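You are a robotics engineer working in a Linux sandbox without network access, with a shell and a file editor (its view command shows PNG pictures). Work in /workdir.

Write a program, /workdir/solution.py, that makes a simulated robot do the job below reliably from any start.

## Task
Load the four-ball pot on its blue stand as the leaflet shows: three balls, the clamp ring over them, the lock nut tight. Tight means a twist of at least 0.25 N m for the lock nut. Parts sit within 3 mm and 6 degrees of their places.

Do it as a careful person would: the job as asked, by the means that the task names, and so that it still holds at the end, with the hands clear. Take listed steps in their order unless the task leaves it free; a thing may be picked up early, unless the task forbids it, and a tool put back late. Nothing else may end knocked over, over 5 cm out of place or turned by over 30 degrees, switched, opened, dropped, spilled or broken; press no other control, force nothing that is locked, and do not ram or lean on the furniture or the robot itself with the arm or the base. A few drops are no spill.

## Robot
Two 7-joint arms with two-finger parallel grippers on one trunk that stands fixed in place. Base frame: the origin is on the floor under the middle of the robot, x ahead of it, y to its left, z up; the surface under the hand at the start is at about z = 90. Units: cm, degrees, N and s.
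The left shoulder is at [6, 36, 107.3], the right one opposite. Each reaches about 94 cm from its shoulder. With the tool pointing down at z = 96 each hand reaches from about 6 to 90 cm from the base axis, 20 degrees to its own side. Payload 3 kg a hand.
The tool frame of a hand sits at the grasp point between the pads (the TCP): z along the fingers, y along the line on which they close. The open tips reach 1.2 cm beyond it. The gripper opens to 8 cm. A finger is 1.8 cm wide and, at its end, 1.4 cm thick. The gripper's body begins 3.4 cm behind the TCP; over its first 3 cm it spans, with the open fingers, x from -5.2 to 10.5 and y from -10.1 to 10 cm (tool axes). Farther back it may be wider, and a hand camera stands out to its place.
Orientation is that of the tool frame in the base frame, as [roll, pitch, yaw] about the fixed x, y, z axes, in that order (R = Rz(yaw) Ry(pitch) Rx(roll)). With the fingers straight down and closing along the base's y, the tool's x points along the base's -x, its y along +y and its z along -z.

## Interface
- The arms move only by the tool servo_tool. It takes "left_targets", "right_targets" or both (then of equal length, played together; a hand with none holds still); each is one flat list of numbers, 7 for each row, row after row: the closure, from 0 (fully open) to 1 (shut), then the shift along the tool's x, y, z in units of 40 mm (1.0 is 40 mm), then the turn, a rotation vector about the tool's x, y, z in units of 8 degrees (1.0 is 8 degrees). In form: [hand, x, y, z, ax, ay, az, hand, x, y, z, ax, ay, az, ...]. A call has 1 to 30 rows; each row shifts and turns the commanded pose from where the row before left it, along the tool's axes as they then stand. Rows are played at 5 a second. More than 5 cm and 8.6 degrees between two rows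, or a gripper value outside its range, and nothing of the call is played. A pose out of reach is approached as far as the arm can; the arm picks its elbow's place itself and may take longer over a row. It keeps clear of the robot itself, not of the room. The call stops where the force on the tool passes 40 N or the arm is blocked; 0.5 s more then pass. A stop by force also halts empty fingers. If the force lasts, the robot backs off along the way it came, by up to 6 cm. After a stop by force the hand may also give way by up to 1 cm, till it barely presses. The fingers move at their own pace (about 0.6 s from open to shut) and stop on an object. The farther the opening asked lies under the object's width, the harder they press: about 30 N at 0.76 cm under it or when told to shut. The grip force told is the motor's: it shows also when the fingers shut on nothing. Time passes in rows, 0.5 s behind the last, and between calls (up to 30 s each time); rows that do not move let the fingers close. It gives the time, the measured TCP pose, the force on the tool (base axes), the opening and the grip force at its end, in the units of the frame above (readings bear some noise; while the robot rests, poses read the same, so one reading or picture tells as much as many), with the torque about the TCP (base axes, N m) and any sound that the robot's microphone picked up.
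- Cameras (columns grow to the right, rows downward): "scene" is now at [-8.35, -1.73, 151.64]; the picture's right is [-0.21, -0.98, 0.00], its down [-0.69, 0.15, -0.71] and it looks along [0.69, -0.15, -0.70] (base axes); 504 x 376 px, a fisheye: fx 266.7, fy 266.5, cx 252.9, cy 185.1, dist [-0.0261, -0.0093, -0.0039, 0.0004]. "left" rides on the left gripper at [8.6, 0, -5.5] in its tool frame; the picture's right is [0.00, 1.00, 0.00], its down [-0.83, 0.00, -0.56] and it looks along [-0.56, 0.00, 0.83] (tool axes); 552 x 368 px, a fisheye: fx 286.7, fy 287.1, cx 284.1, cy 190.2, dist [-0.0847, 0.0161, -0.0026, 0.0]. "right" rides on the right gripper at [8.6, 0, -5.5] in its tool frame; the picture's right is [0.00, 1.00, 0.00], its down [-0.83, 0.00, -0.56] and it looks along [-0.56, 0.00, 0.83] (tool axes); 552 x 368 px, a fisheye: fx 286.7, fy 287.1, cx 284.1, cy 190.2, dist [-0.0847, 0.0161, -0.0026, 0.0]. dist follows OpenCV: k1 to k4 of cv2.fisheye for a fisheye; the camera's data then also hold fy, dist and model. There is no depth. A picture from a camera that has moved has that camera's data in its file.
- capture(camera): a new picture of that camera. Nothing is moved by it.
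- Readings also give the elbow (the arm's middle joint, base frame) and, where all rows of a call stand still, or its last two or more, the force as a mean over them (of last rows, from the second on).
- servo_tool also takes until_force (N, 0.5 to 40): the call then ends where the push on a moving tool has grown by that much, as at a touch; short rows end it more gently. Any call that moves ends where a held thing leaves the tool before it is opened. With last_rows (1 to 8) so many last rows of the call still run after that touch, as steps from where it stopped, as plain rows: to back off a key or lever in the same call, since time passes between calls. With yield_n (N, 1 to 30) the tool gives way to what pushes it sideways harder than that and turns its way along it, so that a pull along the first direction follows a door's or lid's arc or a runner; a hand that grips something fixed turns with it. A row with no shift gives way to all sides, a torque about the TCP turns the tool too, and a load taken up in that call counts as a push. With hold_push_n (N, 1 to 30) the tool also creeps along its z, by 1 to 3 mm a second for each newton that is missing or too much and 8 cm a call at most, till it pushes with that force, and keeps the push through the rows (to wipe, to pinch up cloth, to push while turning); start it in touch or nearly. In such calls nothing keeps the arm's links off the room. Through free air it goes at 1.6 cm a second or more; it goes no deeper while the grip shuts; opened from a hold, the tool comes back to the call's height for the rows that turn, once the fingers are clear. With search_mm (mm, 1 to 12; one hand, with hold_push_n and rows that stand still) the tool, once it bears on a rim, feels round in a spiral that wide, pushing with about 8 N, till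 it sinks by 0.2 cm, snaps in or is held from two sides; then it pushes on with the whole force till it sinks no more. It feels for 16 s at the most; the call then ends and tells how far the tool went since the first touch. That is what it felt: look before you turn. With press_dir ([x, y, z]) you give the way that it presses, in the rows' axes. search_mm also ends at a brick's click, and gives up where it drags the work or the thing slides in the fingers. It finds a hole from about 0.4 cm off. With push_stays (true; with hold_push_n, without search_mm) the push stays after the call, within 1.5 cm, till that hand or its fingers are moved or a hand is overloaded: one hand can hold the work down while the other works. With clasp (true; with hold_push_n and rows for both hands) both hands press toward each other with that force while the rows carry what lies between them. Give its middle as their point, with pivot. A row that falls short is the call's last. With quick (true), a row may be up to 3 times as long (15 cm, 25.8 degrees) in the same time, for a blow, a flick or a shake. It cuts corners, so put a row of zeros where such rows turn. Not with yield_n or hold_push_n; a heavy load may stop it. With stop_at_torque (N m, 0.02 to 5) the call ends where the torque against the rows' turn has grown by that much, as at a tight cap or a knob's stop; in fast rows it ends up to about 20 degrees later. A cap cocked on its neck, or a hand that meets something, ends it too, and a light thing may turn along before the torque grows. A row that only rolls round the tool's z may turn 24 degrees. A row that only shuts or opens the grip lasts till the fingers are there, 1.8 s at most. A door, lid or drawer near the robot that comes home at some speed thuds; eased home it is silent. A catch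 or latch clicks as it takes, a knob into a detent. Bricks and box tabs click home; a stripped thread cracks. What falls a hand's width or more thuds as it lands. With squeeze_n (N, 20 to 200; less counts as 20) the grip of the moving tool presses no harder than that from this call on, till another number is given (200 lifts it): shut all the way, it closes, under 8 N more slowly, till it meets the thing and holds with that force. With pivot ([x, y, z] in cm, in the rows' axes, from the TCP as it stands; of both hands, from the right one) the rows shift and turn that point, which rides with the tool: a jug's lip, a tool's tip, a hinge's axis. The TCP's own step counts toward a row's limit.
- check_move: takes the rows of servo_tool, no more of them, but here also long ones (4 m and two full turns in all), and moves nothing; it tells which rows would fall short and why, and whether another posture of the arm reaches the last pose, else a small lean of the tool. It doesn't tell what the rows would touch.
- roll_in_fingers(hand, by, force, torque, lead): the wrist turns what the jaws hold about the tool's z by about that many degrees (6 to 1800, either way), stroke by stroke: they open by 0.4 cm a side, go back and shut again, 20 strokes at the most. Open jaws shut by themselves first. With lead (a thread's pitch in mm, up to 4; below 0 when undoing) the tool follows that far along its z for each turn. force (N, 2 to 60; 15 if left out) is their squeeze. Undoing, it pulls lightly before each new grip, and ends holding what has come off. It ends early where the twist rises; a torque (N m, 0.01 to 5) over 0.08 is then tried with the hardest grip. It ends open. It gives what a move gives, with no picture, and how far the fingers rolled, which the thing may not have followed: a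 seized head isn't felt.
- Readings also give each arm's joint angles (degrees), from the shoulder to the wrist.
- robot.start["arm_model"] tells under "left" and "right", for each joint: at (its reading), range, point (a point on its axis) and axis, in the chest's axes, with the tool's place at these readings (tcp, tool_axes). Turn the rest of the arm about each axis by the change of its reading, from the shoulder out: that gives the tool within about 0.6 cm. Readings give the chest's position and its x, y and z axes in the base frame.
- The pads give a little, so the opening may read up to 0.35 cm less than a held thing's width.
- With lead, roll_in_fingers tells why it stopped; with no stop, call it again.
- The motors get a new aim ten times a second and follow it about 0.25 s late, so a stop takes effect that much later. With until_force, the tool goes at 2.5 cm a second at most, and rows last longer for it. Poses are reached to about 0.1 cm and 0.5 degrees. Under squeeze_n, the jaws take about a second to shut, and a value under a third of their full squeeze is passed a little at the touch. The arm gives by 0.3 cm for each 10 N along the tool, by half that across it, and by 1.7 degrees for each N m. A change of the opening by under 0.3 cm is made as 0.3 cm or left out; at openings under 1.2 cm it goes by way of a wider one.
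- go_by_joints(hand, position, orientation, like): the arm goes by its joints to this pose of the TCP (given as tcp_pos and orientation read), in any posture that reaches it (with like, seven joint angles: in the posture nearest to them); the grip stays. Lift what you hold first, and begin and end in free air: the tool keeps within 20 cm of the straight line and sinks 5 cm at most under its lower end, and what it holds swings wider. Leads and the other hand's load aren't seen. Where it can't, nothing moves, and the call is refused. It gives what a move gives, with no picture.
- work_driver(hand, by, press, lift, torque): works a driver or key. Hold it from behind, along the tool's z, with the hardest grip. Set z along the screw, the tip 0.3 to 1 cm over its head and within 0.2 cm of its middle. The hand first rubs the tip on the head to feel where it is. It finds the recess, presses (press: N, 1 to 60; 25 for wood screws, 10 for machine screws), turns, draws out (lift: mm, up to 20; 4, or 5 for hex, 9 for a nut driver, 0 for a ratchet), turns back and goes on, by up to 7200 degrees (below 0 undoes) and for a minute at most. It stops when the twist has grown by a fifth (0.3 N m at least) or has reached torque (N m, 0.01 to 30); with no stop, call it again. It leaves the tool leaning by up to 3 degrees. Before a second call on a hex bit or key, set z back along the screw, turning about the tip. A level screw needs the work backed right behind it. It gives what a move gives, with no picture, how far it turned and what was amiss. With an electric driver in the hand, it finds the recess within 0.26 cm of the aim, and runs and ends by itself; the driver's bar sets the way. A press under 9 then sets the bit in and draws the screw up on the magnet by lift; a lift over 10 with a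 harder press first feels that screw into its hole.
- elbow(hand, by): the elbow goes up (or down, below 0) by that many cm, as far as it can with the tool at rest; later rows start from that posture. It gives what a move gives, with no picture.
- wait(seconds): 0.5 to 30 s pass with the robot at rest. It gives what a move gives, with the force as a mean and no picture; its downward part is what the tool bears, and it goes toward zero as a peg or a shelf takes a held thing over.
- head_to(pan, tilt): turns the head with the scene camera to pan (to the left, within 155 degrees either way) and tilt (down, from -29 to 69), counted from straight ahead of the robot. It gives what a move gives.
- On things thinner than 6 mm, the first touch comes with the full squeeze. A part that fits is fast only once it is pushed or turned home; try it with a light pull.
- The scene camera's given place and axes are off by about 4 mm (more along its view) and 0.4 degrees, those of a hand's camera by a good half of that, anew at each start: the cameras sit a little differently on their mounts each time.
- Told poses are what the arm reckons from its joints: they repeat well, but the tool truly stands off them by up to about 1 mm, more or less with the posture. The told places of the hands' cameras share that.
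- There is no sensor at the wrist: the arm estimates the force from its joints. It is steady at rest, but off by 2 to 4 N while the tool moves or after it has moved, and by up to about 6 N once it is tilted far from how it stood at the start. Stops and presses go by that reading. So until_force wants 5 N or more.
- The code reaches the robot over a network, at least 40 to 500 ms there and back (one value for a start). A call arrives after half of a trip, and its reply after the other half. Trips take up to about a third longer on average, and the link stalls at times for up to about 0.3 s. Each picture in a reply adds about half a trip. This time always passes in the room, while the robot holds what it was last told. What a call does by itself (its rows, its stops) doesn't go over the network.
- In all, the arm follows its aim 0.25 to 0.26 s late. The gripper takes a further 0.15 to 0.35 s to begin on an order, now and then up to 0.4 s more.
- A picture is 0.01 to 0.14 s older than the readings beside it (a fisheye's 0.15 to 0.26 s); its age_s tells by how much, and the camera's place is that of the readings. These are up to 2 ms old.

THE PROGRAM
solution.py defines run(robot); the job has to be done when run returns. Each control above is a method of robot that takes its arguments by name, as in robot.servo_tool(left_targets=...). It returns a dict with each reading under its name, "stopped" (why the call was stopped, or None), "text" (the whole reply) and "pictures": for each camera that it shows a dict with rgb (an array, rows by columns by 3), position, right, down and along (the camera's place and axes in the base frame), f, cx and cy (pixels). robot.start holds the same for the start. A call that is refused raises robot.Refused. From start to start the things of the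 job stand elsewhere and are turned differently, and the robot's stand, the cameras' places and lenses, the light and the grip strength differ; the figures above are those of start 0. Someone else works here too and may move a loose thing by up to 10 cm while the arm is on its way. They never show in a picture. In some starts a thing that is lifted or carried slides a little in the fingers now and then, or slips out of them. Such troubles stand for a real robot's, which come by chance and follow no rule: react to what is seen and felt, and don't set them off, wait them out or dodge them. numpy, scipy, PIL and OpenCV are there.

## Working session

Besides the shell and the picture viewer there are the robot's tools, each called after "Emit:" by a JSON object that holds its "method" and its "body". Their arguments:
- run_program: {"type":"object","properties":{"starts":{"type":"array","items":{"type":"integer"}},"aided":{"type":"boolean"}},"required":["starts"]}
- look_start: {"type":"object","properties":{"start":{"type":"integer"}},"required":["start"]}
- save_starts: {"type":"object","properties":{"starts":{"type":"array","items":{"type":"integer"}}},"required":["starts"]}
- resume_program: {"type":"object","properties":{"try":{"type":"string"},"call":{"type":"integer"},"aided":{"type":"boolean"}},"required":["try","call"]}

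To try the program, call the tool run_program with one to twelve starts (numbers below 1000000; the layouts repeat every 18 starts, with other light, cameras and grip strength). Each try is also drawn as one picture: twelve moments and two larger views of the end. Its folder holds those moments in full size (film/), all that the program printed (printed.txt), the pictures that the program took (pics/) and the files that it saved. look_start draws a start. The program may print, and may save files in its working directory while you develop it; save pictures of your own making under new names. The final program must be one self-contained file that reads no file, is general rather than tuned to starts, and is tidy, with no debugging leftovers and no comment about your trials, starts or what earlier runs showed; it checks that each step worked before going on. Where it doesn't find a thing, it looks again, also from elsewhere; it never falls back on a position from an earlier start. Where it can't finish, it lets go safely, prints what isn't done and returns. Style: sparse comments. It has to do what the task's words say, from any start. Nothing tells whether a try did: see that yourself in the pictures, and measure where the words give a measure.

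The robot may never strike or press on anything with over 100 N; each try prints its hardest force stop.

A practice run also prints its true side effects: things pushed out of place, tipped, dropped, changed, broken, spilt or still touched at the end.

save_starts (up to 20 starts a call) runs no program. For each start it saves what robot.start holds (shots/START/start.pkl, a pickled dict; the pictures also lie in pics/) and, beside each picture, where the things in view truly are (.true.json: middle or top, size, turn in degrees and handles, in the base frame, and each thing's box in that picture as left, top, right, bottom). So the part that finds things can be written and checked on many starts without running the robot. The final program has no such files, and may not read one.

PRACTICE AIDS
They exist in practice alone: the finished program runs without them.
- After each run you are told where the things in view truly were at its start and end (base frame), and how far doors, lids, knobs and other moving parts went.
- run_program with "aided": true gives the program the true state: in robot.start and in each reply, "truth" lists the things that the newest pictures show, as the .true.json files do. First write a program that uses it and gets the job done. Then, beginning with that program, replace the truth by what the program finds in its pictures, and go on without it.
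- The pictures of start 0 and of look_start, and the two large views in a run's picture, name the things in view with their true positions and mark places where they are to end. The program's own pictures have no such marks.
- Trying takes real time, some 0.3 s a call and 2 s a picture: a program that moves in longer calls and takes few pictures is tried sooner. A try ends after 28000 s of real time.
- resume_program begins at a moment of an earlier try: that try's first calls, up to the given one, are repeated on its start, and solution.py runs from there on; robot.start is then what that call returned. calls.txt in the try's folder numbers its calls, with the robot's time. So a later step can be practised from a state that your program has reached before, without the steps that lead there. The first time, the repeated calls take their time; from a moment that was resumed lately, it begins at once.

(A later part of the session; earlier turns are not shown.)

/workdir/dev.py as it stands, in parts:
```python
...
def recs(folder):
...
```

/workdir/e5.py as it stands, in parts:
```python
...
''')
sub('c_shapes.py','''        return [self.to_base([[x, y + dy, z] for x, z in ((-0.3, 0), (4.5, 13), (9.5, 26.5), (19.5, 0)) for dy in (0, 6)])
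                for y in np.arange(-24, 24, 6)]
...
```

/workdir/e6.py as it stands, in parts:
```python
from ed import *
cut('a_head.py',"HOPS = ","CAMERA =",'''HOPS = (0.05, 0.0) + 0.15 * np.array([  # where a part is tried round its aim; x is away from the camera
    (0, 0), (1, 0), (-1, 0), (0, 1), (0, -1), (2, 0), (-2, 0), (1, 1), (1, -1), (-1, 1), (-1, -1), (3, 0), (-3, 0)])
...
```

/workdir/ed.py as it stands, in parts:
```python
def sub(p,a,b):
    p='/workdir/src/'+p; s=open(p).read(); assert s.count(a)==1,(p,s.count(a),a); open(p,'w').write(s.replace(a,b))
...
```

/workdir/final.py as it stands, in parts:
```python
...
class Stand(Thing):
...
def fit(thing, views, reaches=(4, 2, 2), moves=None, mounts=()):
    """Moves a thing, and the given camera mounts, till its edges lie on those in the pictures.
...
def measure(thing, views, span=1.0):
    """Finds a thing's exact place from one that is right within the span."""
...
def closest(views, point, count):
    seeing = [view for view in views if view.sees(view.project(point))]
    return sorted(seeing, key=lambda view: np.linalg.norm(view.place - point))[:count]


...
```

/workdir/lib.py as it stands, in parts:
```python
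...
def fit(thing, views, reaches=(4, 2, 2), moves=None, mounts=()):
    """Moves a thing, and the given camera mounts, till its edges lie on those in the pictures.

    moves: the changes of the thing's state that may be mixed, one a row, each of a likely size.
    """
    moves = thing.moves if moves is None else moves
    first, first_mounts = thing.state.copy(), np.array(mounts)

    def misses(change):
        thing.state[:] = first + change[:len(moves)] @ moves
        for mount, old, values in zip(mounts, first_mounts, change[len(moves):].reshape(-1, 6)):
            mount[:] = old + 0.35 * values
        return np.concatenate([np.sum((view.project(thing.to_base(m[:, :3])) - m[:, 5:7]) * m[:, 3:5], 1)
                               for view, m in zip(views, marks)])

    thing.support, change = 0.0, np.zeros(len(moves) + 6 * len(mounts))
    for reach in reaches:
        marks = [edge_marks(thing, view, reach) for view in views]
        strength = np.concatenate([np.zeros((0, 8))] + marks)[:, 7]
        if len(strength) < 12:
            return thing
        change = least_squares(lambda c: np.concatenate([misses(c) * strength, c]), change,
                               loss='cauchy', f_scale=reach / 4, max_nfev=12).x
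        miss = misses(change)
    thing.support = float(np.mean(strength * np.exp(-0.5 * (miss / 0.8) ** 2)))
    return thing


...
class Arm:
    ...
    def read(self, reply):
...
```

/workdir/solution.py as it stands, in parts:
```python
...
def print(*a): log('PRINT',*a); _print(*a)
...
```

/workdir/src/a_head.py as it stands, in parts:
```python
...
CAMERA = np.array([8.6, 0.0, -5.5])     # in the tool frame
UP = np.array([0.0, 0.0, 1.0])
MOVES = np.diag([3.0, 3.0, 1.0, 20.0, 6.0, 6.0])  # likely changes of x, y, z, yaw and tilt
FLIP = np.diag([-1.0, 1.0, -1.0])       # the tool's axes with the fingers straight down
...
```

```bash
cd /workdir && cat src/d_arm.py src/e_plan.py
```

```text
# ---------------------------------------------------------------- arms

class Pose:
    """A tool pose. At yaw 0 the camera is on the robot's side; `lean` tips the tool about level axes."""

    def __init__(self, p, yaw, lean=(0.0, 0.0)):
        self.p, self.yaw, self.lean = np.array(p, float), float(yaw), np.array(lean, float)
        self.R = rot([*self.lean, 0.0]) @ spin(self.yaw) @ FLIP

    def moved(self, shift):
        return Pose(self.p + shift, self.yaw, self.lean)

    def at_height(self, z):
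        return Pose(at(self.p, z), self.yaw, self.lean)

    def toward(self, other, part):
        return Pose(self.p + (other.p - self.p) * part, self.yaw + (other.yaw - self.yaw) * part,
                    self.lean + (other.lean - self.lean) * part)


def lean_toward(direction, angle):
    """The lean that points the fingers `angle` degrees toward a level direction."""
    return heading(direction - 90.0) * angle


def pose_of(p, R, near_yaw):
    axis = np.cross(-UP, R[:, 2])
    lean = unit(axis) * np.degrees(np.arctan2(np.linalg.norm(axis), -R[2, 2]))
    yaw = bearing(-(rot(-lean) @ R)[:, 0])
    return Pose(p, near_yaw + wrap(yaw - near_yaw), lean[:2])


def angle_between(a, b):
    return abs(a.yaw - b.yaw) + np.linalg.norm(a.lean - b.lean)


def between(start, goal, step, turn=7.0):
    count = int(np.ceil(max(np.linalg.norm(goal.p - start.p) / step, angle_between(start, goal) / turn, 1)))
    return [start.toward(goal, i / count) for i in range(1, count + 1)]


def tip_points(opening):
    pad = box((-0.9, 0.0, TIP), (0.9, 1.4, TIP), (5, 5, 1)) + [0.0, opening / 2, 0.0]
    pad = np.concatenate([pad, pad[::2] - [0.0, 0.0, 0.9]])
    return np.concatenate([pad, pad * [1, -1, 1]])


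def body_points(opening):
    """The outline of the hand behind its pads: fingers, palm, the box on its back, camera and wrist."""
    fingers = np.concatenate([box((-1.1, 0.3, -0.6), (1.1, 1.6, -0.6), (3, 3, 1)),
                              box((-1.1, 1.2, -2.0), (1.1, 2.7, -2.0), (3, 3, 1))]) + [0.0, opening / 2, 0.0]
    camera = [box((x, -2.2, z), (x, 2.2, z), (1, 4, 1))
              for x, z in ((7.4, -6.3), (8.6, -5.5), (9.8, -4.8), (11.3, -7.0))]
    return np.concatenate([fingers, fingers * [1, -1, 1], *camera,
                           box((-2.3, -10.2, -3.4), (2.3, 10.2, -3.4), (4, 15, 1)),
                           box((-5.4, -2.0, -4.5), (-3.4, 2.0, -4.5), (2, 4, 1)),
                           box((-3.4, -10.6, -9.0), (3.4, 10.6, -9.0), (2, 7, 1)),
                           box((-5.0, -9.5, -13.0), (5.0, 9.5, -21.0), (2, 3, 2))])


def depth_in(pose, thing):
    return TIP - (thing.middle - pose.p) @ pose.R[:, 2]


class Grip:
    """How a thing lies in the hand. A ball has no tilt that matters."""

    def __init__(self, thing, pose, width=None):
        self.thing, self.origin, self.width = thing, pose, width
        self.lift = BALL * UP * isinstance(thing, Ball)
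        self.offset = (thing.p + self.lift - pose.p) @ pose.R
        self.turn = pose.R.T @ thing.R
        self.weak = isinstance(thing, Ball) and depth_in(pose, thing) < WEAK

    def follow(self, pose):
        """Puts the thing where it is while the tool has this pose."""
        self.thing.state[:3] = pose.p + pose.R @ self.offset - self.lift
        if not self.lift.any():
            held = pose_of(pose.p, pose.R @ self.turn @ FLIP, self.thing.yaw)
            self.thing.state[3:] = held.yaw, *held.lean
        return self.thing

    def pose_for(self, foot, yaw, most=180.0):
        """The tool's pose at this yaw that stands the thing on a spot, as upright as a lean of `most` allows."""
        if self.lift.any():
            return Pose(foot + self.lift - spin(yaw) @ FLIP @ self.offset, yaw)
        upright = pose_of(foot, self.turn.T, 0.0)
        lean = (spin(yaw - upright.yaw) @ at(upright.lean, 0.0))[:2]
        pose = Pose(foot, yaw, unit(lean) * min(np.linalg.norm(lean), most))
        return pose.moved(-at(pose.R @ self.offset, (self.points() @ pose.R[2]).min()))

    def yaws_for(self, thing_yaw):
        return wrap(pose_of((0, 0, 0), self.turn.T, 0.0).yaw + thing_yaw) + np.array([-360.0, 0.0, 360.0])

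    def points(self):
        if self.lift.any():
            return self.offset + [[0.0, 0.0, BALL]]
        return self.offset + self.thing.outer_points() @ self.turn.T


class Arm:
    def __init__(self, robot, name):
        self.robot, self.name = robot, name
        self.side = 1 if name == 'left' else -1
        self.shoulder = np.array(robot.start['chest position']) + robot.start['arm_model'][name]['point'][0]
        self.home = Pose([38.0, 44.0 * self.side, 118.0], 0.0)
        self.mount = np.zeros(6)
        self.closure, self.grip = 0.0, None
        self.read(robot.start)

    def read(self, reply):
        p = np.array(reply[self.name + '_tcp_pos'])
        R = Rotation.from_euler('xyz', reply[self.name + '_orientation'], degrees=True).as_matrix()
        self.pose = pose_of(p, R, bearing(p - self.shoulder) + self.side * reply[self.name + '_joint angles'][6])
        self.opening = reply[self.name + '_opening']
        if self.grip:
            self.grip.follow(self.pose)
        return reply

    def capture(self):
        """Pictures are older than their readings, so the arm first comes to rest."""
        self.read(self.robot.wait(seconds=0.5))
        picture = self.robot.capture(camera=self.name)['pictures'][self.name]
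        return View(picture, self.mount, (self.pose.p, self.pose.R), self.opening)

    def strain(self, pose):
        """How near a pose lies to the limits of the arm's reach and wrist; over 1 is beyond them."""
        flange = pose.p - 21.0 * pose.R[:, 2] - self.shoulder
        outward = unit(flange - pose.R[:, 2] * (flange @ pose.R[:, 2]))
        length = np.linalg.norm(flange - 8.8 * outward)
        twist = self.side * (pose.yaw - bearing(flange))
        return max((length - 62.0) / 8.3, (38.0 - length) / 8.0, (abs(twist + 42.0) - 90.0) / 57.0)

    def mid_roll(self, point):
        """The upright pose at a point from which the wrist can roll equally far either way."""
        return Pose(point, bearing(point - self.shoulder) - 42.0 * self.side)

    def play(self, rows, **options):
        flat = [float(v) for row in rows for v in row]
        return self.robot.servo_tool(**{self.name + '_targets': flat}, **options)

    def follow(self, path, **options):
        """Passes through poses, one a row; returns why the robot stopped short, if it did."""
        for first in range(0, len(path), 30):
            part = [self.pose] + path[first:first + 30]
            if np.linalg.norm(part[1].p - part[0].p) > 4.9 or angle_between(*part[:2]) > 8.5:
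                return 'the arm fell short'
            rows = [[self.closure, *(a.R.T @ (b.p - a.p) / 4.0),
                     *(Rotation.from_matrix(a.R.T @ b.R).as_rotvec(degrees=True) / 8.0)]
                    for a, b in zip(part, part[1:])]
            stopped = self.read(self.play(rows, **options))['stopped']
            if stopped:
                return stopped
        return None

    def move(self, goal, step=3.0, **options):
        return self.follow(between(self.pose, goal, step), **options)

    def open_to(self, width, **options):
        self.closure = float(np.clip(1 - width / 8.0, 0, 1))
        self.read(self.play([[self.closure, 0, 0, 0, 0, 0, 0]] * 2, **options))

    def screw(self, angle, **options):
        lead = 10 * LEAD * np.sign(angle)
        return self.read(self.robot.roll_in_fingers(hand=self.name, by=angle, lead=float(lead), **options))

    def try_twist(self):
        """Grips hard and turns clockwise in small steps; returns the greatest twist that was borne."""
        self.open_to(0.0, squeeze_n=200)
        still = [[1, 0, 0, 0, 0, 0, 0]] * 3
        free, twist = self.play(still)[self.name + '_moment'][2], 0.0
        for _ in range(24):
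            reply = self.read(self.play([[1, 0, 0, 0, 0, 0, 0.15]] + still))
            twist = max(twist, reply[self.name + '_moment'][2] - free)
            if twist > TWIST:
                break
        return twist

    def swing_home(self):
        posture = [float(angle) for angle in self.robot.start[self.name + '_joint angles']]
        self.read(self.robot.go_by_joints(hand=self.name, position=self.home.p.tolist(),
                                          orientation=[180.0, 0.0, 180.0], like=posture))


# ---------------------------------------------------------------- planning

def clearance(points, obstacles, floor=0.0):
    """The least gap of each group of points (last axis but one) from the obstacles."""
    gaps = [np.full(points.shape[:-2], 9.0)] + [thing.gap(points, floor).min(-1) for thing in obstacles]
    return np.min(gaps, 0)


def spread(poses, points):
    return np.array([pose.p + points @ pose.R.T for pose in poses])


def strain_cost(arm, pose):
    strain = max(arm.strain(pose), arm.strain(pose.moved(HOVER * UP)))
    return np.inf if strain > 0.95 else 6.0 * max(strain - 0.3, 0.0) ** 2


def room_cost(poses, openings, obstacles, floor):
    """What it costs that the hand has little room at each pose; infinite where it has none."""
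    tips = spread(poses, np.concatenate([tip_points(w) for w in openings]))
    low, tips = tips[..., 2].min(1) < floor + 0.1, clearance(tips, obstacles, floor)
    body = spread(poses, body_points(max(openings)))
    body = np.minimum(clearance(body, obstacles), body[..., 2].min(1) - TABLE)
    cost = 14.0 * np.maximum(0.55 - tips, 0) ** 1.5 + 2.0 * np.maximum(1.3 - body, 0) ** 2
    return np.where(low | (tips < 0.02) | (body < 0.4), np.inf, cost)


def grasp_styles(thing):
    """(cost, opening, the thing's offset across the pads, the TCP's reach past the point to be held)."""
    if isinstance(thing, Ball):
        return [(a + b + c, opening, offset, depth - TIP) for (opening, a), (offset, b), (depth, c) in product(
            ((3.0, 0.0), (2.3, 0.7), (1.9, 1.6)), ((0.0, 0.0), (-0.4, 1.0), (0.4, 1.0)),
            ((0.5, 0.0), (0.35, 0.8), (0.2, 2.0), (0.0, 4.0)))]
    return [(a + b, thing.width + spare, 0.0, -up) for (spare, a), (up, b) in product(
        ((2.2, 0.0), (1.4, 0.5), (0.8, 1.5)), ((0.0, 0.0), (0.35, 0.8), (0.8, 3.0)))]


def approaches(thing, first_yaw):
    """Tool poses that bring the jaws square to a thing, at the point by which it is held."""
    if isinstance(thing, Ball):
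        point, step = thing.middle, 15.0
    else:
        point, step = thing.to_base((thing.hold if thing.tilt < 135 else thing.height - thing.hold) * UP), 7.5
    pitches = (0, 8, -8, 16, -16, 24, -24, 32) if thing.tilt < TOPPLED else range(-48, 49, 8)
    for yaw, pitch in product(wrap(first_yaw) + np.arange(-420, 421, step), pitches):
        pose = Pose(point, yaw, lean_toward(yaw, pitch))
        if 0 < thing.tilt < TOPPLED:
            pose = pose_of(point, rot([*thing.state[4:], 0.0]) @ pose.R, yaw)
        if thing.tilt < TOPPLED or abs(pose.R[:, 1] @ thing.R[:, 2]) < 0.1:
            yield pose


def grasps(arm, thing, obstacles, liked_yaw=None):
    """Yields (cost, pose, opening) for the ways in which an arm can take a thing, the best first."""
    outward, axis = bearing(thing.p - arm.shoulder), thing.R[:, 2]
    obstacles = [o for o in obstacles if not isinstance(o, Thing) or o.beside(thing.p) < 18]
    options = []
    for pose in approaches(thing, thing.yaw if isinstance(thing, Pot) else liked_yaw or 0.0):
        slant = np.degrees(np.arccos(np.clip(-pose.R[:, 2] @ axis, -1, 1)))
        cost = strain_cost(arm, pose.moved(0.5 * UP)) + slant * (0.08 if isinstance(thing, Ball) else 0.4)
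        cost += abs(pose.yaw - outward) / 200 if liked_yaw is None else min(abs(pose.yaw - liked_yaw) / 30, 1.0)
        if isinstance(thing, Pot):
            askew = abs(abs(wrap(thing.yaw - pose.yaw)) - 90)
            cost += np.inf if askew > 23 else askew / 15
        if np.isfinite(cost):
            eye = pose.p + pose.R @ CAMERA + HOVER * UP
            cost += 3.0 * (clearance(np.linspace(pose.p, eye, 40)[1:20], obstacles) < 0.15)
            options += [(cost + extra, pose, *style) for extra, *style in grasp_styles(thing)]
    options.sort(key=lambda option: option[0])
    ready = []
    for first in range(0, len(options), 200):
        batch = options[first:first + 200]
        while ready and ready[0][0] <= batch[0][0]:
            yield ready.pop(0)
        for opening in {option[2] for option in batch}:
            costs, poses = zip(*((cost, pose.moved(pose.R @ [-offset, 0.0, reach]))
                                 for cost, pose, width, offset, reach in batch if width == opening))
            costs = costs + room_cost(poses, (opening, thing.width), obstacles, thing.lowest())
            free = (thing.gap(spread(poses, tip_points(opening))).min(1) > 0.2) & np.isfinite(costs)
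            ready += [(costs[i], poses[i], opening) for i in np.flatnonzero(free)]
        ready.sort(key=lambda option: option[0])
    yield from ready


def placing(arm, grip, foot, thing_yaw, obstacles, liked_yaw):
    """(cost, pose) of the best way to stand a held thing on a spot and let go of it."""
    yaws = liked_yaw + np.arange(-240, 241, 15) if thing_yaw is None else grip.yaws_for(thing_yaw)
    leans = (180,) if grip.lift.any() or grip.turn[2, 2] < -0.9 else (48, 40, 32, 24)
    poses = [grip.pose_for(foot, yaw, most) for most in leans for yaw in yaws]
    outward = bearing(foot - arm.shoulder)
    costs = np.array([strain_cost(arm, pose) + abs(pose.yaw - liked_yaw) / 200 + abs(pose.yaw - outward) / 300
                      for pose in poses])
    costs += room_cost(poses, (grip.thing.width + RELEASE,), obstacles, TABLE - 0.2)
    lean = np.array([np.linalg.norm(pose.lean) for pose in poses])
    best = np.argmin(costs - 0.3 * lean)
    return costs[best], poses[best]


def route(start, goal, points, obstacles, floor, margin, step):
    """Poses from start to goal that keep the points clear of everything, and no higher than needed."""
    way = [start] + between(start, goal.at_height(start.p[2]), step)
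    cloud = spread([pose.at_height(0.0) for pose in way], points)
    heights = np.maximum(floor - cloud[..., 2].min(1), min(start.p[2], goal.p[2]))
    for _ in range(100):
        low = clearance(cloud + heights[:, None, None] * UP, obstacles) < margin
        if not low.any():
            break
        heights[low] += 0.3
    heights = ndimage.maximum_filter1d(heights, 3)
    heights[[0, -1]] = np.maximum(heights[[0, -1]], (start.p[2], goal.p[2]))
    index = np.arange(len(way))
    heights = np.max(heights[:, None] - 0.6 * step * abs(index[:, None] - index), 0)
    way = [pose.at_height(z) for pose, z in zip(way, heights)]
    path = between(start, way[0], step) + way[1:] + between(way[-1], goal, step)
    return [b for a, b in zip([start] + path, path) if np.linalg.norm(a.p - b.p) + angle_between(a, b) > 1e-6] or [goal]
```

```bash
cd /workdir && cat src/f_job.py
```

```text
# ---------------------------------------------------------------- the job

class Job:
    def __init__(self, robot):
        self.troubles = (Mishap, robot.Refused, ValueError)
        self.arms = [Arm(robot, 'left'), Arm(robot, 'right')]
        self.things, self.last_seen, self.fitted, self.doubted = {}, {}, set(), set()
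        self.balls, self.not_balls, self.loaded = [], [], []
        self.views, self.clutter = [], None
        self.carried, self.rolled, self.tight = 0, 0.0, False

    def obstacles(self, but=None):
        return [o for o in (*self.things.values(), *self.balls, self.clutter) if o is not None and o is not but]

    # -- moving

    def travel(self, arm, goal):
        for other in self.arms:
            if other is not arm and apart(other.pose.p, other.home.p) > 1:
                self.go(other, other.home)
        self.go(arm, goal)

    def go(self, arm, goal):
        """Moves above the height of all loose parts, since they may have been shifted."""
        points = np.concatenate([tip_points(arm.opening), body_points(arm.opening)])
        if arm.grip:
            load = arm.grip.thing
            floor = TABLE + (0.0 if arm.grip.weak else 2.8 if isinstance(load, Pot) or Pot in self.fitted else 4.3)
            points = np.concatenate([points, arm.grip.points()])
            path = route(arm.pose, goal, points, self.obstacles(load), floor, 0.8, 1.2)
        else:
            path = route(arm.pose, goal, points, self.obstacles(), TABLE + 4.3, 1.0, 3.0)
        self.check(arm, arm.follow(path))
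        if np.linalg.norm(arm.pose.p - goal.p) > 0.6:
            raise Mishap(f'the {arm.name} hand fell short of its goal')

    def check(self, arm, stopped=None):
        if arm.grip and abs(arm.opening - arm.grip.width) > 0.3:
            thing = arm.grip.thing
            arm.open_to(0.0)
            if arm.opening > 0.5:
                arm.grip.width = arm.opening
                raise Mishap(f'the {thing.name} has turned in the fingers')
            arm.grip = None
            raise Mishap(f'the {thing.name} has slipped out of the fingers')
        if stopped:
            raise Mishap(f'the {arm.name} arm stopped: {stopped}')

    def descend(self, arm, pose, step=0.3):
        """Lowers the hand to a pose or till it touches; returns the height that is left."""
        arm.move(pose, step, until_force=6.0)
        self.check(arm)
        return arm.pose.p[2] - pose.p[2]

    def nearest_arm(self, point):
        return min(self.arms, key=lambda arm: apart(point, arm.shoulder))

    def within_reach(self, arm, pose):
        back = -at(unit((pose.p - arm.shoulder)[:2]), 0.0)
        for _ in range(30):
            if arm.strain(pose) < 0.9 and clearance(spread([pose], body_points(8.0)), self.obstacles())[0] > 1.5:
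                break
            pose = pose.moved(0.5 * back)
        return pose

    # -- looking

    def look_from(self, arm, pose):
        self.travel(arm, pose)
        return arm.capture()

    def look_over(self, arm, point):
        """Three pictures between which only the wrist rolls."""
        arm.open_to(8.0)
        outward = bearing(point - arm.shoulder) - 20 * arm.side
        poses = [Pose(point, outward + turn * arm.side) for turn in (65, 0, -65)]
        place = max((self.within_reach(arm, pose).p for pose in poses), key=lambda p: apart(p, point))
        return [self.look_from(arm, Pose(place, pose.yaw)) for pose in poses]

    def survey(self, thorough):
        stops = [(42, 28, 110, 0), (62, 28, 110, 0), (62, 6, 110, 0), (42, 6, 110, 0)]
        if thorough:
            stops += [(48, 12, 103, -80), (66, 12, 103, -80), (72, 20, 103, 0), (66, 42, 105, 40), (44, 44, 105, 40)]
        views = []
        for arm in self.arms:
            arm.open_to(8.0)
            views += [self.look_from(arm, self.within_reach(arm, Pose((x, y * arm.side, z), yaw * arm.side)))
                      for x, y, z, yaw in stops]
        if Stand not in self.things:
            views += self.calibrate(views)
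        self.views = views
        loose = [kind for kind in (Nut, Rest, Ring, Pot) if kind not in self.fitted]
        self.last_seen.update({kind: self.things.pop(kind) for kind in loose if kind in self.things})
        for kind in loose:
            self.find(kind, views)
        self.survey_balls()

    def survey_balls(self):
        """Keeps as many as are still needed: the likeliest, and of those the nearer to the stand."""
        stand = self.things[Stand]
        found = find_balls(self.views, BENCH, list(self.things.values()), 14)
        found.sort(key=lambda ball: -ball.likeness / max(apart(ball.p, stand.p) / 30, 1.0) ** 3)
        found = [ball for ball in found if all(apart(ball.p, place) > 1.0 for place in self.not_balls)]
        self.balls = found[:3 - len(self.loaded)]
        self.clutter = Clutter(self.views, BENCH, [*self.things.values(), *self.balls])
        if len(self.not_balls) > 3:
            self.not_balls = []

    def seek(self, kind):
        """Looks closely at the likeliest places of a part that may have fallen, and finds how it lies."""
        known = [place[kind] for place in (self.things, self.last_seen) if kind in place]
        fixed = [thing for other, thing in self.things.items() if other is Leaflet]
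        guesses = spots(kind, self.views, BENCH, fixed, range(5))
        guesses.sort(key=lambda guess: 0.01 * apart(guess.p, (known or [self.things[Stand]])[-1].p) - guess.likeness)
        best, visited = kind((0, 0, 0)), []
        for guess in known[:kind in self.things] + guesses[:3] + known:
            if best.support > 0.45 or any(apart(guess.middle, place) < 2.5 for place in visited):
                continue
            visited.append(guess.middle)
            place = at(guess.middle, TABLE + 12.0)
            views = self.look_over(self.nearest_arm(place), place)
            half = 15.0 if kind is Pot else 6.0
            for near in spots(kind, views, Patch(place - half, place + half, 0.25), (), np.arange(0, 5.1, 0.6))[:1]:
                best = max(best, find_lie(near, views), key=lambda thing: thing.support)
        if best.support < 0.33:
            raise Mishap(f"the {kind.name} isn't found")
        if best.tilt < 5 and abs(best.p[2] - TABLE) < 0.5:
            best.state[[2, 4, 5]] = TABLE, 0.0, 0.0
        self.things[kind] = best
        self.clutter = Clutter(self.views, BENCH, [*self.things.values(), *self.balls])
        return best

    def find(self, kind, views, patch=BENCH):
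        found = candidates(kind, views, patch, list(self.things.values()))
        if found and found[0].support > 0.33:
            self.things[kind] = found[0]

    def calibrate(self, views):
        """Finds the stand and the leaflet, and calibrates both hand cameras on the stand."""
        mounts = [arm.mount for arm in self.arms]
        for stand in candidates(Stand, views, BENCH):
            fit(stand, closest(views, stand.p, 6), (8, 4, 3, 2), mounts=mounts)
            if stand.support > 0.45:
                break
            for mount in mounts:
                mount[:] = 0.0
        else:
            raise Mishap("the stand isn't found")
        self.find(Leaflet, views, Patch((stand.p[0] - 5, -60), (110, 60), 0.25))
        close = [view for arm in self.arms[::-1] for view in self.look_over(arm, at(stand.p, TABLE + 10.5))]
        self.things[Stand] = fit(stand, close + closest(views, stand.p, 6), (10, 6, 3, 2, 2), mounts=mounts)
        return close

    def confirm(self, thing, views):
        """Measures a loose thing from close by."""
        if isinstance(thing, Ball):
            near = find_balls(views, Patch(thing.p - 3.5, thing.p + 3.5, 0.08), list(self.things.values()), 3)
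            near = [ball for ball in near if ball.likeness > 0.5 and apart(ball.p, thing.p) < 1.5]
            if not near:
                self.not_balls.append(thing.p.copy())
                raise Mishap('no ball lies where one was seen')
            thing.state[:] = min(near, key=lambda ball: apart(ball.p, thing.p)).state
        elif measure(thing, views).support < 0.38:
            raise Mishap(f'the {thing.name} is no longer where it was seen')
        return thing

    def look_at_seat(self, arm, offset=12.0 * UP):
        """The stand as this arm sees it in its present posture, and the pictures, calibrated afresh."""
        stand, mount = self.things[Stand], arm.mount.copy()
        views = self.look_over(arm, stand.p + offset)
        for view in views:
            view.mount = mount
        return fit(Stand(stand.p, stand.yaw), views, (6, 3, 2), mounts=[mount]), views

    def inspect(self, arm, kind, height=0.0):
        """Checks that a part stands level at its height over the seat; returns it as seen, and the pictures."""
        for offset in ((0.0, 0.0, 12.0), (-3.0, 3.0 * arm.side, 13.5)):
            seat, views = self.look_at_seat(arm, offset)
            foot = seat.p + (PLATE + height) * UP
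            seen = self.things[kind] = fit(measure(kind(foot, seat.yaw), views, 0.4), views, (3, 2, 2), MOVES)
            if seen.support > 0.36 and apart(seen.p, foot) < 0.3 and abs(seen.p[2] - foot[2]) < 0.33 and seen.tilt < 5:
                self.things[kind] = fit(kind(at(seen.p, foot[2]), seen.yaw), views)
                return seen, views
        self.fitted.discard(kind)
        raise Mishap(f"the {kind.name} doesn't sit in its place")

    # -- handling

    def plan(self, thing, arms, foot=None, yaw=None, liked_yaw=None, extra=()):
        """(cost, arm, pose, opening) of the best grasp, with which the thing can also be put on `foot`."""
        obstacles, plans = self.obstacles(thing) + list(extra), [(np.inf, None, None, None)]
        for arm in arms:
            best = np.inf
            for cost, pose, opening in islice(grasps(arm, thing, obstacles, liked_yaw), 150):
                if cost > best - 0.5:
                    break
                if foot is not None:
                    cost += placing(arm, Grip(thing, pose), foot + thing.approach * UP, yaw, obstacles, pose.yaw)[0]
                best = min(best, cost)
                plans.append((cost, arm, pose, opening))
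        return min(plans, key=lambda plan: plan[0])

    def arm_for(self, thing, foot, yaw=None):
        """The arm that is to take a thing to its place. If neither can well do it, the thing is moved first."""
        cost, arm, _, _ = self.plan(thing, self.arms, foot, yaw)
        if cost > 4.0 and cost > self.plan(thing, self.arms)[0] + 3.5:
            self.set_aside(thing)
            cost, arm, _, _ = self.plan(thing, self.arms, foot, yaw)
        if arm is None:
            raise Mishap(f"the {thing.name} can't be taken where it lies")
        return arm

    def take(self, thing, arms, foot=None, yaw=None):
        ball = isinstance(thing, Ball)
        _, arm, pose, opening = self.plan(thing, arms, foot, yaw)
        for _ in range(4):
            if arm is None:
                raise Mishap(f"the {thing.name} can't be taken where it lies")
            arm.open_to(8.0)
            views = [self.look_from(arm, self.within_reach(arm, pose.moved(2 * HOVER * UP))),
                     self.look_from(arm, pose.moved(HOVER * UP))]
            self.confirm(thing, views)
            _, arm, pose, opening = self.plan(thing, [arm], foot, yaw, pose.yaw)
            if arm and angle_between(pose, arm.pose) < 35 and apart(pose.p, arm.pose.p) < 1.5:
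                break
        else:
            raise Mishap(f'no grasp for the {thing.name} holds good')
        arm.open_to(opening)
        self.check(arm, arm.move(pose.moved(HOVER * UP)) or arm.move(pose.moved(2.4 * UP), 1.0))
        if not ball and apart(thing.p.copy(), self.confirm(thing, [arm.capture()]).p) > 0.5:
            raise Mishap(f'the {thing.name} has just moved')
        if ball:
            pose = pose.moved(max(FIRM - depth_in(pose, thing), 0.0) * pose.R[:, 2])
        left = self.descend(arm, pose)
        if depth_in(arm.pose, thing) < -0.1 if ball else left > 0.3:
            raise Mishap(f'a finger met something on the way to the {thing.name}')
        arm.open_to(0.0, squeeze_n=20 if ball else 200)
        if abs(arm.opening - thing.width + 0.1) > 0.3:
            arm.open_to(opening)
            raise Mishap(f"the fingers haven't closed on the {thing.name}")
        if not ball:
            measure(thing, [arm.capture()], 0.8)
        jaws = arm.pose.R[:, 1]
        thing.state[:3] -= jaws * ((thing.middle - arm.pose.p) @ jaws)
        arm.grip = Grip(thing, arm.pose, arm.opening)
        return arm

    def let_go(self, arm):
        arm.grip = None
        arm.open_to(arm.opening + RELEASE)
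        self.check(arm, arm.move(arm.pose.moved(4.0 * UP), 1.0))

    def carry(self, arm, foot, yaw, above):
        """Brings the held thing over a spot; returns the pose that stands it there."""
        thing = arm.grip.thing
        cost, pose = placing(arm, arm.grip, foot, yaw, self.obstacles(thing), arm.pose.yaw)
        if not np.isfinite(cost):
            raise Mishap(f"the {thing.name} can't be put down as it is held")
        self.travel(arm, pose.moved(above * UP))
        return pose

    def set_aside(self, thing):
        self.put_down(self.take(thing, self.arms))

    def free_spot(self, arm):
        """The pose that stands the held thing on a free spot, or else where it was.

        The spot is one that both arms reach, but for a weakly held thing the nearest.
        """
        thing, stand = arm.grip.thing, self.things[Stand]
        obstacles = self.obstacles(thing)
        if arm.grip.weak:
            places = box(at(thing.p - 10, TABLE), at(thing.p + 10, TABLE), (21, 21, 1))
            pull, room, arms = 0.2, 3.0, [arm]
        else:
            places = box((max(stand.p[0] - 22, 44), -24, TABLE), (66, 24, TABLE), (10, 25, 1))
            pull, room, arms = 0.04, 8.0, self.arms
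        costs = [pull * apart(place, thing.p) + 0.7 * max(room - free, 0.0) +
                 sum(min(strain_cost(a, Pose(place + 2 * UP, 0.0)), 9.0) for a in arms)
                 for place, free in zip(places, clearance(places[:, None], obstacles))]
        for place in places[np.argsort(costs)[:100]]:
            cost, pose = placing(arm, arm.grip, place, None, obstacles, arm.pose.yaw)
            if cost < 4.0 and clearance(spread([pose], arm.grip.points()), obstacles)[0] > 2.0:
                return pose
        return arm.grip.origin

    def put_down(self, arm):
        thing, pose = arm.grip.thing, self.free_spot(arm)
        self.travel(arm, pose.moved((0.8 if arm.grip.weak else 3.0) * UP))
        self.descend(arm, pose.moved(-0.6 * UP))
        self.let_go(arm)
        thing.state[2] += TABLE - thing.lowest()

    def insert(self, arm, foot, yaw, lowest=TABLE):
        """Lowers the held part into its place, and lets go of it once it is down. The TCP stays over `lowest`.

        A part that has slid in the fingers is down early, by no more than its `slack`.
        """
        thing = arm.grip.thing
        over = self.carry(arm, foot + thing.approach * UP, yaw, 0.0)
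        down = max(over.p[2] - thing.approach, lowest)
        for hop in HOPS:
            pose = over.moved(spin(over.yaw) @ at(hop, 0.0))
            self.check(arm, arm.move(pose))
            left = self.descend(arm, pose.at_height(down - 0.4), 0.15) - 0.4
            if left < -0.3:
                raise Mishap(f'nothing bears the {thing.name} in its place')
            if left < thing.slack:
                self.let_go(arm)
                self.fitted.add(type(thing))
                return
            self.check(arm, arm.move(pose, 1.0))
        raise Mishap(f"the {thing.name} doesn't go into its place")

    # -- the steps

    def part(self, kind):
        """A part that stands on the bench. One that lies otherwise is first stood there, a quarter turn at a time."""
        for _ in range(4):
            thing = self.seek(kind) if kind in self.doubted or kind not in self.things else self.things[kind]
            if thing.tilt < 5 and abs(thing.p[2] - TABLE) < 0.5:
                self.doubted.discard(kind)
                return thing
            self.set_aside(thing)
        raise Mishap(f"the {kind.name} doesn't stand up")

    def clear_stand(self):
        """Moves those balls that the pot would cover or shut in."""
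        stand = self.things[Stand]
        seated = Pot(stand.p + PLATE * UP, stand.yaw)
        for ball in sorted(self.balls, key=lambda ball: self.plan(ball, self.arms)[0]):
            later = np.inf if seated.beside(ball.p) < 1.2 else self.plan(ball, self.arms, extra=[seated])[0]
            if later > 4.0 and later > self.plan(ball, self.arms)[0] + 1.5:
                self.set_aside(ball)

    def seat_pot(self):
        pot, stand = self.part(Pot), self.things[Stand]
        self.clear_stand()
        arm = self.arm_for(pot, stand.p + PLATE * UP, stand.yaw)
        seat, _ = self.look_at_seat(arm)
        foot = seat.p + PLATE * UP
        self.insert(self.take(pot, [arm], foot, seat.yaw), foot, seat.yaw)
        self.inspect(arm, Pot)

    def count_balls(self, arm):
        pot, views = self.inspect(arm, Pot)
        self.loaded = [place - pot.p[:2] for place in balls_in(pot, views)[:self.carried]]
        return len(self.loaded)

    def drop_point(self):
        """A free place by the wall of the pot's well that leaves room for the other balls."""
        pot, places = self.things[Pot], circle(0.75, RIM + 0.1, count=36)[:, 0]
        best = max(places, key=lambda p: min([apart(p, ball) for ball in self.loaded], default=-p[0]))
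        if len(self.loaded) == 1:
            best = best @ spin(50.0)
        return pot.p + best

    def level_balls(self, arm):
        """Turns the shut fingers over the pot's mouth, which rolls off a ball that rests on another."""
        pot = self.things[Pot]
        pose = arm.mid_roll(pot.p + (RIM + TIP + 0.15) * UP)
        arm.open_to(0.0)
        self.travel(arm, Pose(pose.p + 2.0 * UP, pose.yaw - 90))
        self.descend(arm, Pose(pose.p, pose.yaw - 90))
        arm.move(Pose(pose.p, pose.yaw + 90), until_force=12.0)
        arm.move(arm.pose.moved(4.0 * UP), 1.0)

    def load_ball(self):
        cost, ball = min(((self.plan(ball, self.arms)[0], ball) for ball in self.balls),
                         key=lambda option: option[0], default=(np.inf, None))
        if not np.isfinite(cost):
            self.not_balls += [ball.p for ball in self.balls]
            raise Mishap('no ball is found that can be taken')
        before, foot = len(self.loaded), self.drop_point()
        arm = self.take(ball, [self.arm_for(ball, foot)], foot)
        if arm.grip.weak:
            self.put_down(arm)
            self.take(ball, [arm], foot)
        self.carried += 1
        self.descend(arm, self.carry(arm, foot, None, 1.2).at_height(self.things[Pot].p[2] + RIM + TIP + 0.2))
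        self.let_go(arm)
        self.balls.remove(ball)
        if self.count_balls(arm) <= before:
            self.level_balls(arm)
            if self.count_balls(arm) <= before:
                raise Mishap("the ball isn't seen in the pot")

    def fit_ring(self):
        ring = self.part(Ring)
        arm = self.arm_for(ring, self.things[Pot].p + RING_HOME * UP)
        if self.count_balls(arm) < 3:
            raise Mishap('a ball is missing from the pot')
        pot = self.things[Pot]
        foot = pot.p + RING_HOME * UP
        self.insert(self.take(ring, [arm], foot), foot, None, pot.p[2] + RIM + TIP)

    def set_nut(self):
        nut = self.part(Nut)
        arm = self.arm_for(nut, self.things[Pot].p + RIM * UP)
        _, views = self.inspect(arm, Ring, RING_HOME)
        foot = measure(self.things[Pot], views, 0.4).p + RIM * UP
        self.insert(self.take(nut, [arm], foot), foot, None)

    def nut_height(self):
        return max(RIM - LEAD * self.rolled / 360, NUT_HOME)

    def reach_nut(self, arm):
        pose = arm.mid_roll(self.things[Nut].p + 1.7 * UP)
        arm.open_to(8.0)
        self.travel(arm, pose.moved(3.0 * UP))
        if self.descend(arm, pose) > 0.3:
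            raise Mishap('a finger met something on the way to the lock nut')

    def tighten(self):
        arm = self.nearest_arm(self.things[Pot].p)
        self.inspect(arm, Nut, self.nut_height())
        self.reach_nut(arm)
        for _ in range(3):
            reply = arm.screw(720, force=15, torque=TWIST)
            self.rolled += max(reply['fingers rolled'], 1.0)
            if reply['stopped']:
                break
        twist = arm.try_twist()
        self.let_go(arm)
        if twist < LEAST_TWIST:
            raise Mishap(f'the lock nut bears only {twist:.2f} N m')
        if self.nut_height() > NUT_HOME + 0.2:
            self.fitted.discard(Nut)
            raise Mishap('the lock nut has bound before it is down')
        self.inspect(arm, Nut, NUT_HOME)
        self.tight = True
        print(f'The lock nut bears {twist:.2f} N m.')

    def unscrew(self):
        """Takes hold of a nut that has gone on badly, and turns it off its thread."""
        pot = self.things[Pot]
        arm = self.nearest_arm(pot.p)
        nut = self.things[Nut] = Nut(pot.p + self.nut_height() * UP)
        self.reach_nut(arm)
        arm.open_to(0.0)
        grip = Grip(nut, arm.pose, arm.opening)
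        if abs(arm.opening - nut.width) > 0.4:
            self.let_go(arm)
        elif any('come off' in (arm.screw(-720, force=40)['stopped'] or '') for _ in range(3)):
            arm.grip = grip
        else:
            self.let_go(arm)
            raise Mishap("the lock nut doesn't come off")
        self.rolled = 0.0

    def steps_left(self):
        steps = ((self.seat_pot, 'seating the pot', Pot in self.fitted),
                 (self.load_ball, 'loading the balls', len(self.loaded) == 3),
                 (self.fit_ring, 'fitting the clamp ring', Ring in self.fitted),
                 (self.set_nut, 'setting the lock nut on', Nut in self.fitted),
                 (self.tighten, 'tightening the lock nut', self.tight))
        return [(step, name) for step, name, done in steps if not done]

    def free_hands(self):
        for arm in sorted(self.arms, key=lambda arm: arm.pose.p[2]):
            if arm.grip:
                self.put_down(arm)
            try:
                self.go(arm, arm.home)
            except Mishap:
                arm.move(arm.pose.at_height(arm.home.p[2]))
                arm.swing_home()

    def look_again(self, attempt):
        """Empties the hands and takes stock of everything, from more places after repeated mishaps."""
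        if self.rolled and Nut not in self.fitted:
            self.unscrew()
        self.free_hands()
        if self.carried and len(self.loaded) < 3 and Pot in self.fitted:
            self.count_balls(self.arms[attempt % 2])
        self.survey(thorough=attempt > 1)

    def leave(self):
        for _ in range(2):
            with suppress(*self.troubles):
                return self.free_hands()
            for arm in self.arms:
                if arm.grip:
                    with suppress(*self.troubles):
                        self.descend(arm, arm.pose.at_height(TABLE + TIP + 0.3))
                        self.let_go(arm)

    def work(self):
        mishaps, in_a_row, known = 0, 0, False
        while self.steps_left() and mishaps < 24 and in_a_row < 6:
            try:
                if not known:
                    self.look_again(in_a_row)
                    known = True
                self.steps_left()[0][0]()
                in_a_row = 0
            except self.troubles as mishap:
                print(f'While {self.steps_left()[0][1]}: {mishap}.')
                mishaps, in_a_row, known, self.doubted = mishaps + 1, in_a_row + 1, False, {Pot, Ring, Nut}
        self.leave()
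        print('Not done: ' + ', '.join(name for _, name in self.steps_left()) if self.steps_left() else 'Done.')


def run(robot):
    Job(robot).work()
```

```bash
cd /workdir && cat > t40.py <<'EOF'
from dev import *
import copy
folders=['046_start%d'%s for s in (200,211,117,122,110,103,206,209)]+['045_start117']
def bias(gt,mount):
    V=gt['V']
    for v in V: v.mount=mount
    K=globals()[gt['kind']]; st=gt['state']
    est=[]
    for v in V:
        t=K(st[:3],st[3]); t=measure(t,[v],0.8); est.append((t.p.copy(),t.support))
    # p_i = c + R_i b  (b in tool frame x,y); tool pos same
    A=[];y=[]
    for v,(p,s) in zip(V,est):
        R=v.tool[1][:2,:2]
        A.append(np.hstack([np.eye(2),R])); y.append(p[:2])
    x,res,_,_=np.linalg.lstsq(np.vstack(A),np.concatenate(y),rcond=None)
    return x[2:],min(s for _,s in est),np.sqrt(res[0]/2) if len(res) else 0
for f in folders:
    R=recs(f)
    cal=[r for r in R if r['tag']=='calib'][0]; lows=[r for r in R if r['tag']=='low']; gts=[r for r in R if r['tag']=='gt']
    st0=cal['state']
    for gt in gts:
        arm=gt['V'][0].arm
        cur=gt['V'][0].mount.copy()
        survey=[v for v in cal['V'][:8] if v.arm==arm]; close=[v for v in cal['V'][8:] if v.arm==arm]; low=[v for r in lows for v in r['V'] if v.arm==arm]
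        out=[f,arm,gt['kind'],'cur',cur.round(2).tolist()]
        b,s,res=bias(gt,cur); out+=['|',b.round(2),'s%.2f r%.2f'%(s,res)]
        for name,views in (('close',close),('low',low),('close+low',close+low),('all',close+low+closest(survey,st0[:3],3))):
            m=np.zeros(6)
            for v in views: v.mount=m
            st=fit(Stand(st0[:3],st0[3]),views,(10,6,3,2,2),mounts=[m])
            b,s,res=bias(gt,m); out+=['|',name,b.round(2),'S%.2f'%st.support]
        print(*out,flush=True)
EOF
timeout 550 python3 t40.py
```

```text
046_start200 left Ring cur [-0.15, 0.21, -0.08, 0.08, 0.02, 0.06] | [-0.12  0.02] s0.78 r0.01 | close [-0.07 -0.01] S0.84 | low [-0.04 -0.01] S0.77 | close+low [-0.04 -0.  ] S0.80 | all [-0.05 -0.01] S0.77
046_start200 right Ring cur [0.02, 0.09, 0.15, 0.19, 0.11, -0.34] | [-0.06  0.07] s0.82 r0.02 | close [-0.03  0.01] S0.80 | low [-0.01 -0.01] S0.78 | close+low [-0.01 -0.01] S0.79 | all [-0.01  0.01] S0.78
046_start211 left Nut cur [0.11, 0.01, 0.65, 0.21, 0.22, 0.27] | [-0.09 -0.01] s0.70 r0.01 | close [-0.09  0.  ] S0.82 | low [-0.08  0.  ] S0.73 | close+low [-0.08 -0.01] S0.78 | all [-0.07 -0.  ] S0.73
046_start117 right Pot cur [-0.05, -0.01, 0.66, -0.23, 0.67, 0.06] | [-0.03  0.01] s0.53 r0.00 | close [-0.07 -0.02] S0.80 | low [-0.06  0.01] S0.79 | close+low [-0.05  0.  ] S0.79 | all [-0.06  0.  ] S0.78
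046_start122 right Nut cur [0.18, 0.06, -0.46, -0.23, 0.09, -0.27] | [-0.04  0.06] s0.81 r0.01 | close [-0.03  0.01] S0.83 | low [-0.06 -0.  ] S0.81 | close+low [-0.06  0.01] S0.82 | all [-0.04  0.02] S0.82
046_start110 left Ring cur [0.31, 0.04, -0.23, -0.19, 0.02, -0.07] | [-0.    0.04] s0.81 r0.01 | close [-0.04  0.01] S0.85 | low [-0.06 -0.01] S0.81 | close+low [-0.05 -0.02] S0.83 | all [-0.04  0.  ] S0.81
046_start110 right Ring cur [-0.1, 0.11, -0.47, -0.22, 0.02, 0.17] | [-0.07  0.  ] s0.71 r0.01 | close [-0.06  0.02] S0.80 | low [-0.06  0.03] S0.77 | close+low [-0.06  0.02] S0.78 | all [-0.06  0.03] S0.77
046_start103 left Nut cur [0.16, -0.08, 0.06, -0.0, 0.26, -0.25] | [-0.04 -0.01] s0.76 r0.00 | close [-0.06  0.  ] S0.84 | low [-0.05 -0.  ] S0.73 | close+low [-0.05 -0.  ] S0.77 | all [-0.05  0.01] S0.74
046_start103 right Nut cur [0.12, 0.05, 0.13, 0.13, 0.58, -0.15] | [-0.12 -0.09] s0.61 r0.01 | close [-0.05  0.05] S0.81 | low [-0.05  0.  ] S0.79 | close+low [-0.05  0.02] S0.79 | all [-0.05  0.03] S0.77
046_start206 left Ring cur [-0.09, 0.07, -0.51, 0.12, 0.19, 0.3] | [-0.08 -0.03] s0.75 r0.01 | close [-0.07 -0.01] S0.85 | low [-0.07 -0.01] S0.79 | close+low [-0.07 -0.01] S0.81 | all [-0.07 -0.01] S0.82
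046_start209 left Nut cur [0.11, 0.24, -0.71, -0.01, 0.1, 0.11] | [-0.12 -0.01] s0.74 r0.01 | close [-0.13 -0.01] S0.82 | low [-0.09  0.01] S0.76 | close+low [-0.08  0.01] S0.78 | all [-0.09  0.02] S0.78
046_start209 right Nut cur [-0.14, 0.15, 0.53, -0.31, 0.01, 0.08] | [-0.02 -0.16] s0.65 r0.01 | close [-0.04  0.01] S0.81 | low [-0.02  0.01] S0.79 | close+low [-0.02  0.01] S0.79 | all [-0.02  0.03] S0.80
045_start117 left Ring cur [0.17, 0.2, 0.05, 0.06, 0.12, -0.02] | [-0.09  0.01] s0.75 r0.02 | close [-0.06  0.01] S0.82 | low [-0.05  0.02] S0.75 | close+low [-0.05  0.01] S0.78 | all [-0.05  0.01] S0.78
```

```bash
cd /workdir && cp -r src src_bak4 && cat > e7.py <<'EOF'
from ed import *
sub('c_shapes.py','''    first, first_mounts = thing.state.copy(), np.array(mounts)
''','''    first = thing.state.copy()
''')
sub('c_shapes.py','''        for mount, old, values in zip(mounts, first_mounts, change[len(moves):].reshape(-1, 6)):
            mount[:] = old + 0.35 * values
''','''        for mount, values in zip(mounts, change[len(moves):].reshape(-1, 6)):
            mount[:] = MOUNT_ERROR * values
''')
sub('c_shapes.py','''    thing.support, change = 0.0, np.zeros(len(moves) + 6 * len(mounts))
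''','''    thing.support, change = 0.0, np.concatenate([np.zeros(len(moves)), np.ravel(mounts) / MOUNT_ERROR])
''')
sub('a_head.py','''UP = np.array([0.0, 0.0, 1.0])
''','''MOUNT_ERROR = 0.35                      # a camera's likely shift and turn on its mount
UP = np.array([0.0, 0.0, 1.0])
''')
EOF
cat ed.py; python3 e7.py; cat > t41.py <<'EOF'
from dev import *
import lib
exec(open('t40.py').read().split('for f in folders')[0].split('import copy')[1])
for f in folders:
    R=recs(f)
    cal=[r for r in R if r['tag']=='calib'][0]; lows=[r for r in R if r['tag']=='low']; gts=[r for r in R if r['tag']=='gt']
    st0=cal['state']
    for gt in gts:
        arm=gt['V'][0].arm
        cur=gt['V'][0].mount.copy()
        survey=[v for v in cal['V'][:8] if v.arm==arm]; close=[v for v in cal['V'][8:] if v.arm==arm]; low=[v for r in lows for v in r['V'] if v.arm==arm]
        out=[f[4:],arm]
        for name,views,me in (('close',close,0.35),('close.2',close,0.2),('close.12',close,0.12),('c+s',close+closest(survey,st0[:3],2),0.35)):
            m=cur.copy(); lib.MOUNT_ERROR=me
            for v in views: v.mount=m
            st=fit(Stand(st0[:3],st0[3]),views,(10,6,3,2,2),mounts=[m])
            b,s,res=bias(gt,m); out+=['|',name,b.round(2),'S%.2f s%.2f'%(st.support,s)]
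            if name=='close': out+=[m.round(2).tolist(),(st.p-st0[:3]).round(2)[:2]]
        print(*out,flush=True)
EOF
timeout 550 python3 t41.py
```

```text
def sub(p,a,b):
    p='/workdir/src/'+p; s=open(p).read(); assert s.count(a)==1,(p,s.count(a),a); open(p,'w').write(s.replace(a,b))
def cut(p,a,b,new):
    p='/workdir/src/'+p; s=open(p).read(); i=s.index(a); j=s.index(b,i) if b else len(s); open(p,'w').write(s[:i]+new+s[j:])
start200 left | close [-0.07 -0.01] S0.83 s0.82 [-0.2, 0.18, -0.06, 0.07, 0.13, 0.06] [-0.05  0.04] | close.2 [-0.07 -0.  ] S0.83 s0.83 | close.12 [-0.06  0.  ] S0.83 s0.83 | c+s [-0.1  -0.01] S0.81 s0.81
start200 right | close [-0.03  0.01] S0.80 s0.81 [-0.0, 0.02, 0.14, -0.06, 0.01, 0.01] [ 0.05 -0.05] | close.2 [-0.03  0.01] S0.80 s0.81 | close.12 [-0.03  0.01] S0.80 s0.81 | c+s [-0.04  0.03] S0.81 s0.81
start211 left | close [-0.09  0.  ] S0.82 s0.69 [0.07, 0.02, 0.65, 0.27, 0.42, 0.03] [0.   0.03] | close.2 [-0.08  0.  ] S0.82 s0.68 | close.12 [-0.08  0.  ] S0.82 s0.67 | c+s [-0.06  0.01] S0.75 s0.68
start117 right | close [-0.07 -0.02] S0.80 s0.54 [-0.04, -0.0, 0.5, -0.24, 0.29, 0.09] [ 0.03 -0.21] | close.2 [-0.07 -0.02] S0.80 s0.54 | close.12 [-0.07 -0.01] S0.80 s0.54 | c+s [-0.07 -0.  ] S0.80 s0.55
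start122 right | close [-0.04  0.01] S0.83 s0.84 [0.16, 0.04, -0.47, -0.29, -0.02, -0.02] [ 0.03 -0.05] | close.2 [-0.03  0.01] S0.83 s0.84 | close.12 [-0.03  0.01] S0.83 s0.84 | c+s [-0.04  0.02] S0.83 s0.84
start110 left | close [-0.04  0.01] S0.85 s0.79 [0.28, 0.08, -0.23, -0.08, 0.06, 0.02] [ 0.   -0.04] | close.2 [-0.04  0.01] S0.85 s0.79 | close.12 [-0.04  0.02] S0.85 s0.79 | c+s [-0.02  0.04] S0.83 s0.79
start110 right | close [-0.06  0.03] S0.80 s0.83 [-0.14, 0.15, -0.39, -0.14, 0.32, 0.04] [-0.03  0.1 ] | close.2 [-0.07  0.03] S0.80 s0.83 | close.12 [-0.07  0.03] S0.80 s0.83 | c+s [-0.07  0.03] S0.81 s0.83
start103 left | close [-0.06 -0.  ] S0.84 s0.78 [0.22, -0.06, 0.06, 0.05, 0.09, 0.1] [0.03 0.02] | close.2 [-0.05  0.  ] S0.84 s0.78 | close.12 [-0.05  0.01] S0.83 s0.77 | c+s [-0.03  0.02] S0.76 s0.77
start103 right | close [-0.05  0.05] S0.80 s0.73 [0.35, -0.0, 0.04, 0.18, 0.1, 0.0] [-0.14 -0.04] | close.2 [-0.05  0.05] S0.81 s0.73 | close.12 [-0.05  0.06] S0.81 s0.72 | c+s [-0.09  0.04] S0.80 s0.73
start206 left | close [-0.07 -0.01] S0.85 s0.80 [-0.1, 0.06, -0.49, 0.04, 0.25, 0.13] [ 0.04 -0.01] | close.2 [-0.07 -0.01] S0.84 s0.80 | close.12 [-0.07 -0.01] S0.85 s0.80 | c+s [-0.09 -0.02] S0.86 s0.77
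start209 left | close [-0.13 -0.01] S0.82 s0.72 [0.08, 0.25, -0.69, -0.02, 0.22, 0.07] [ 0.02 -0.  ] | close.2 [-0.13 -0.01] S0.82 s0.71 | close.12 [-0.13 -0.02] S0.82 s0.71 | c+s [-0.13  0.01] S0.82 s0.71
start209 right | close [-0.04  0.01] S0.81 s0.83 [0.01, 0.19, 0.45, -0.09, 0.04, 0.04] [-0.14  0.15] | close.2 [-0.04  0.01] S0.81 s0.82 | close.12 [-0.05  0.01] S0.81 s0.83 | c+s [-0.05  0.01] S0.81 s0.81
start117 left | close [-0.06  0.01] S0.82 s0.78 [0.18, 0.17, 0.05, 0.01, 0.12, 0.09] [0.   0.04] | close.2 [-0.06  0.01] S0.82 s0.78 | close.12 [-0.06  0.01] S0.82 s0.78 | c+s [-0.06  0.01] S0.81 s0.77
```

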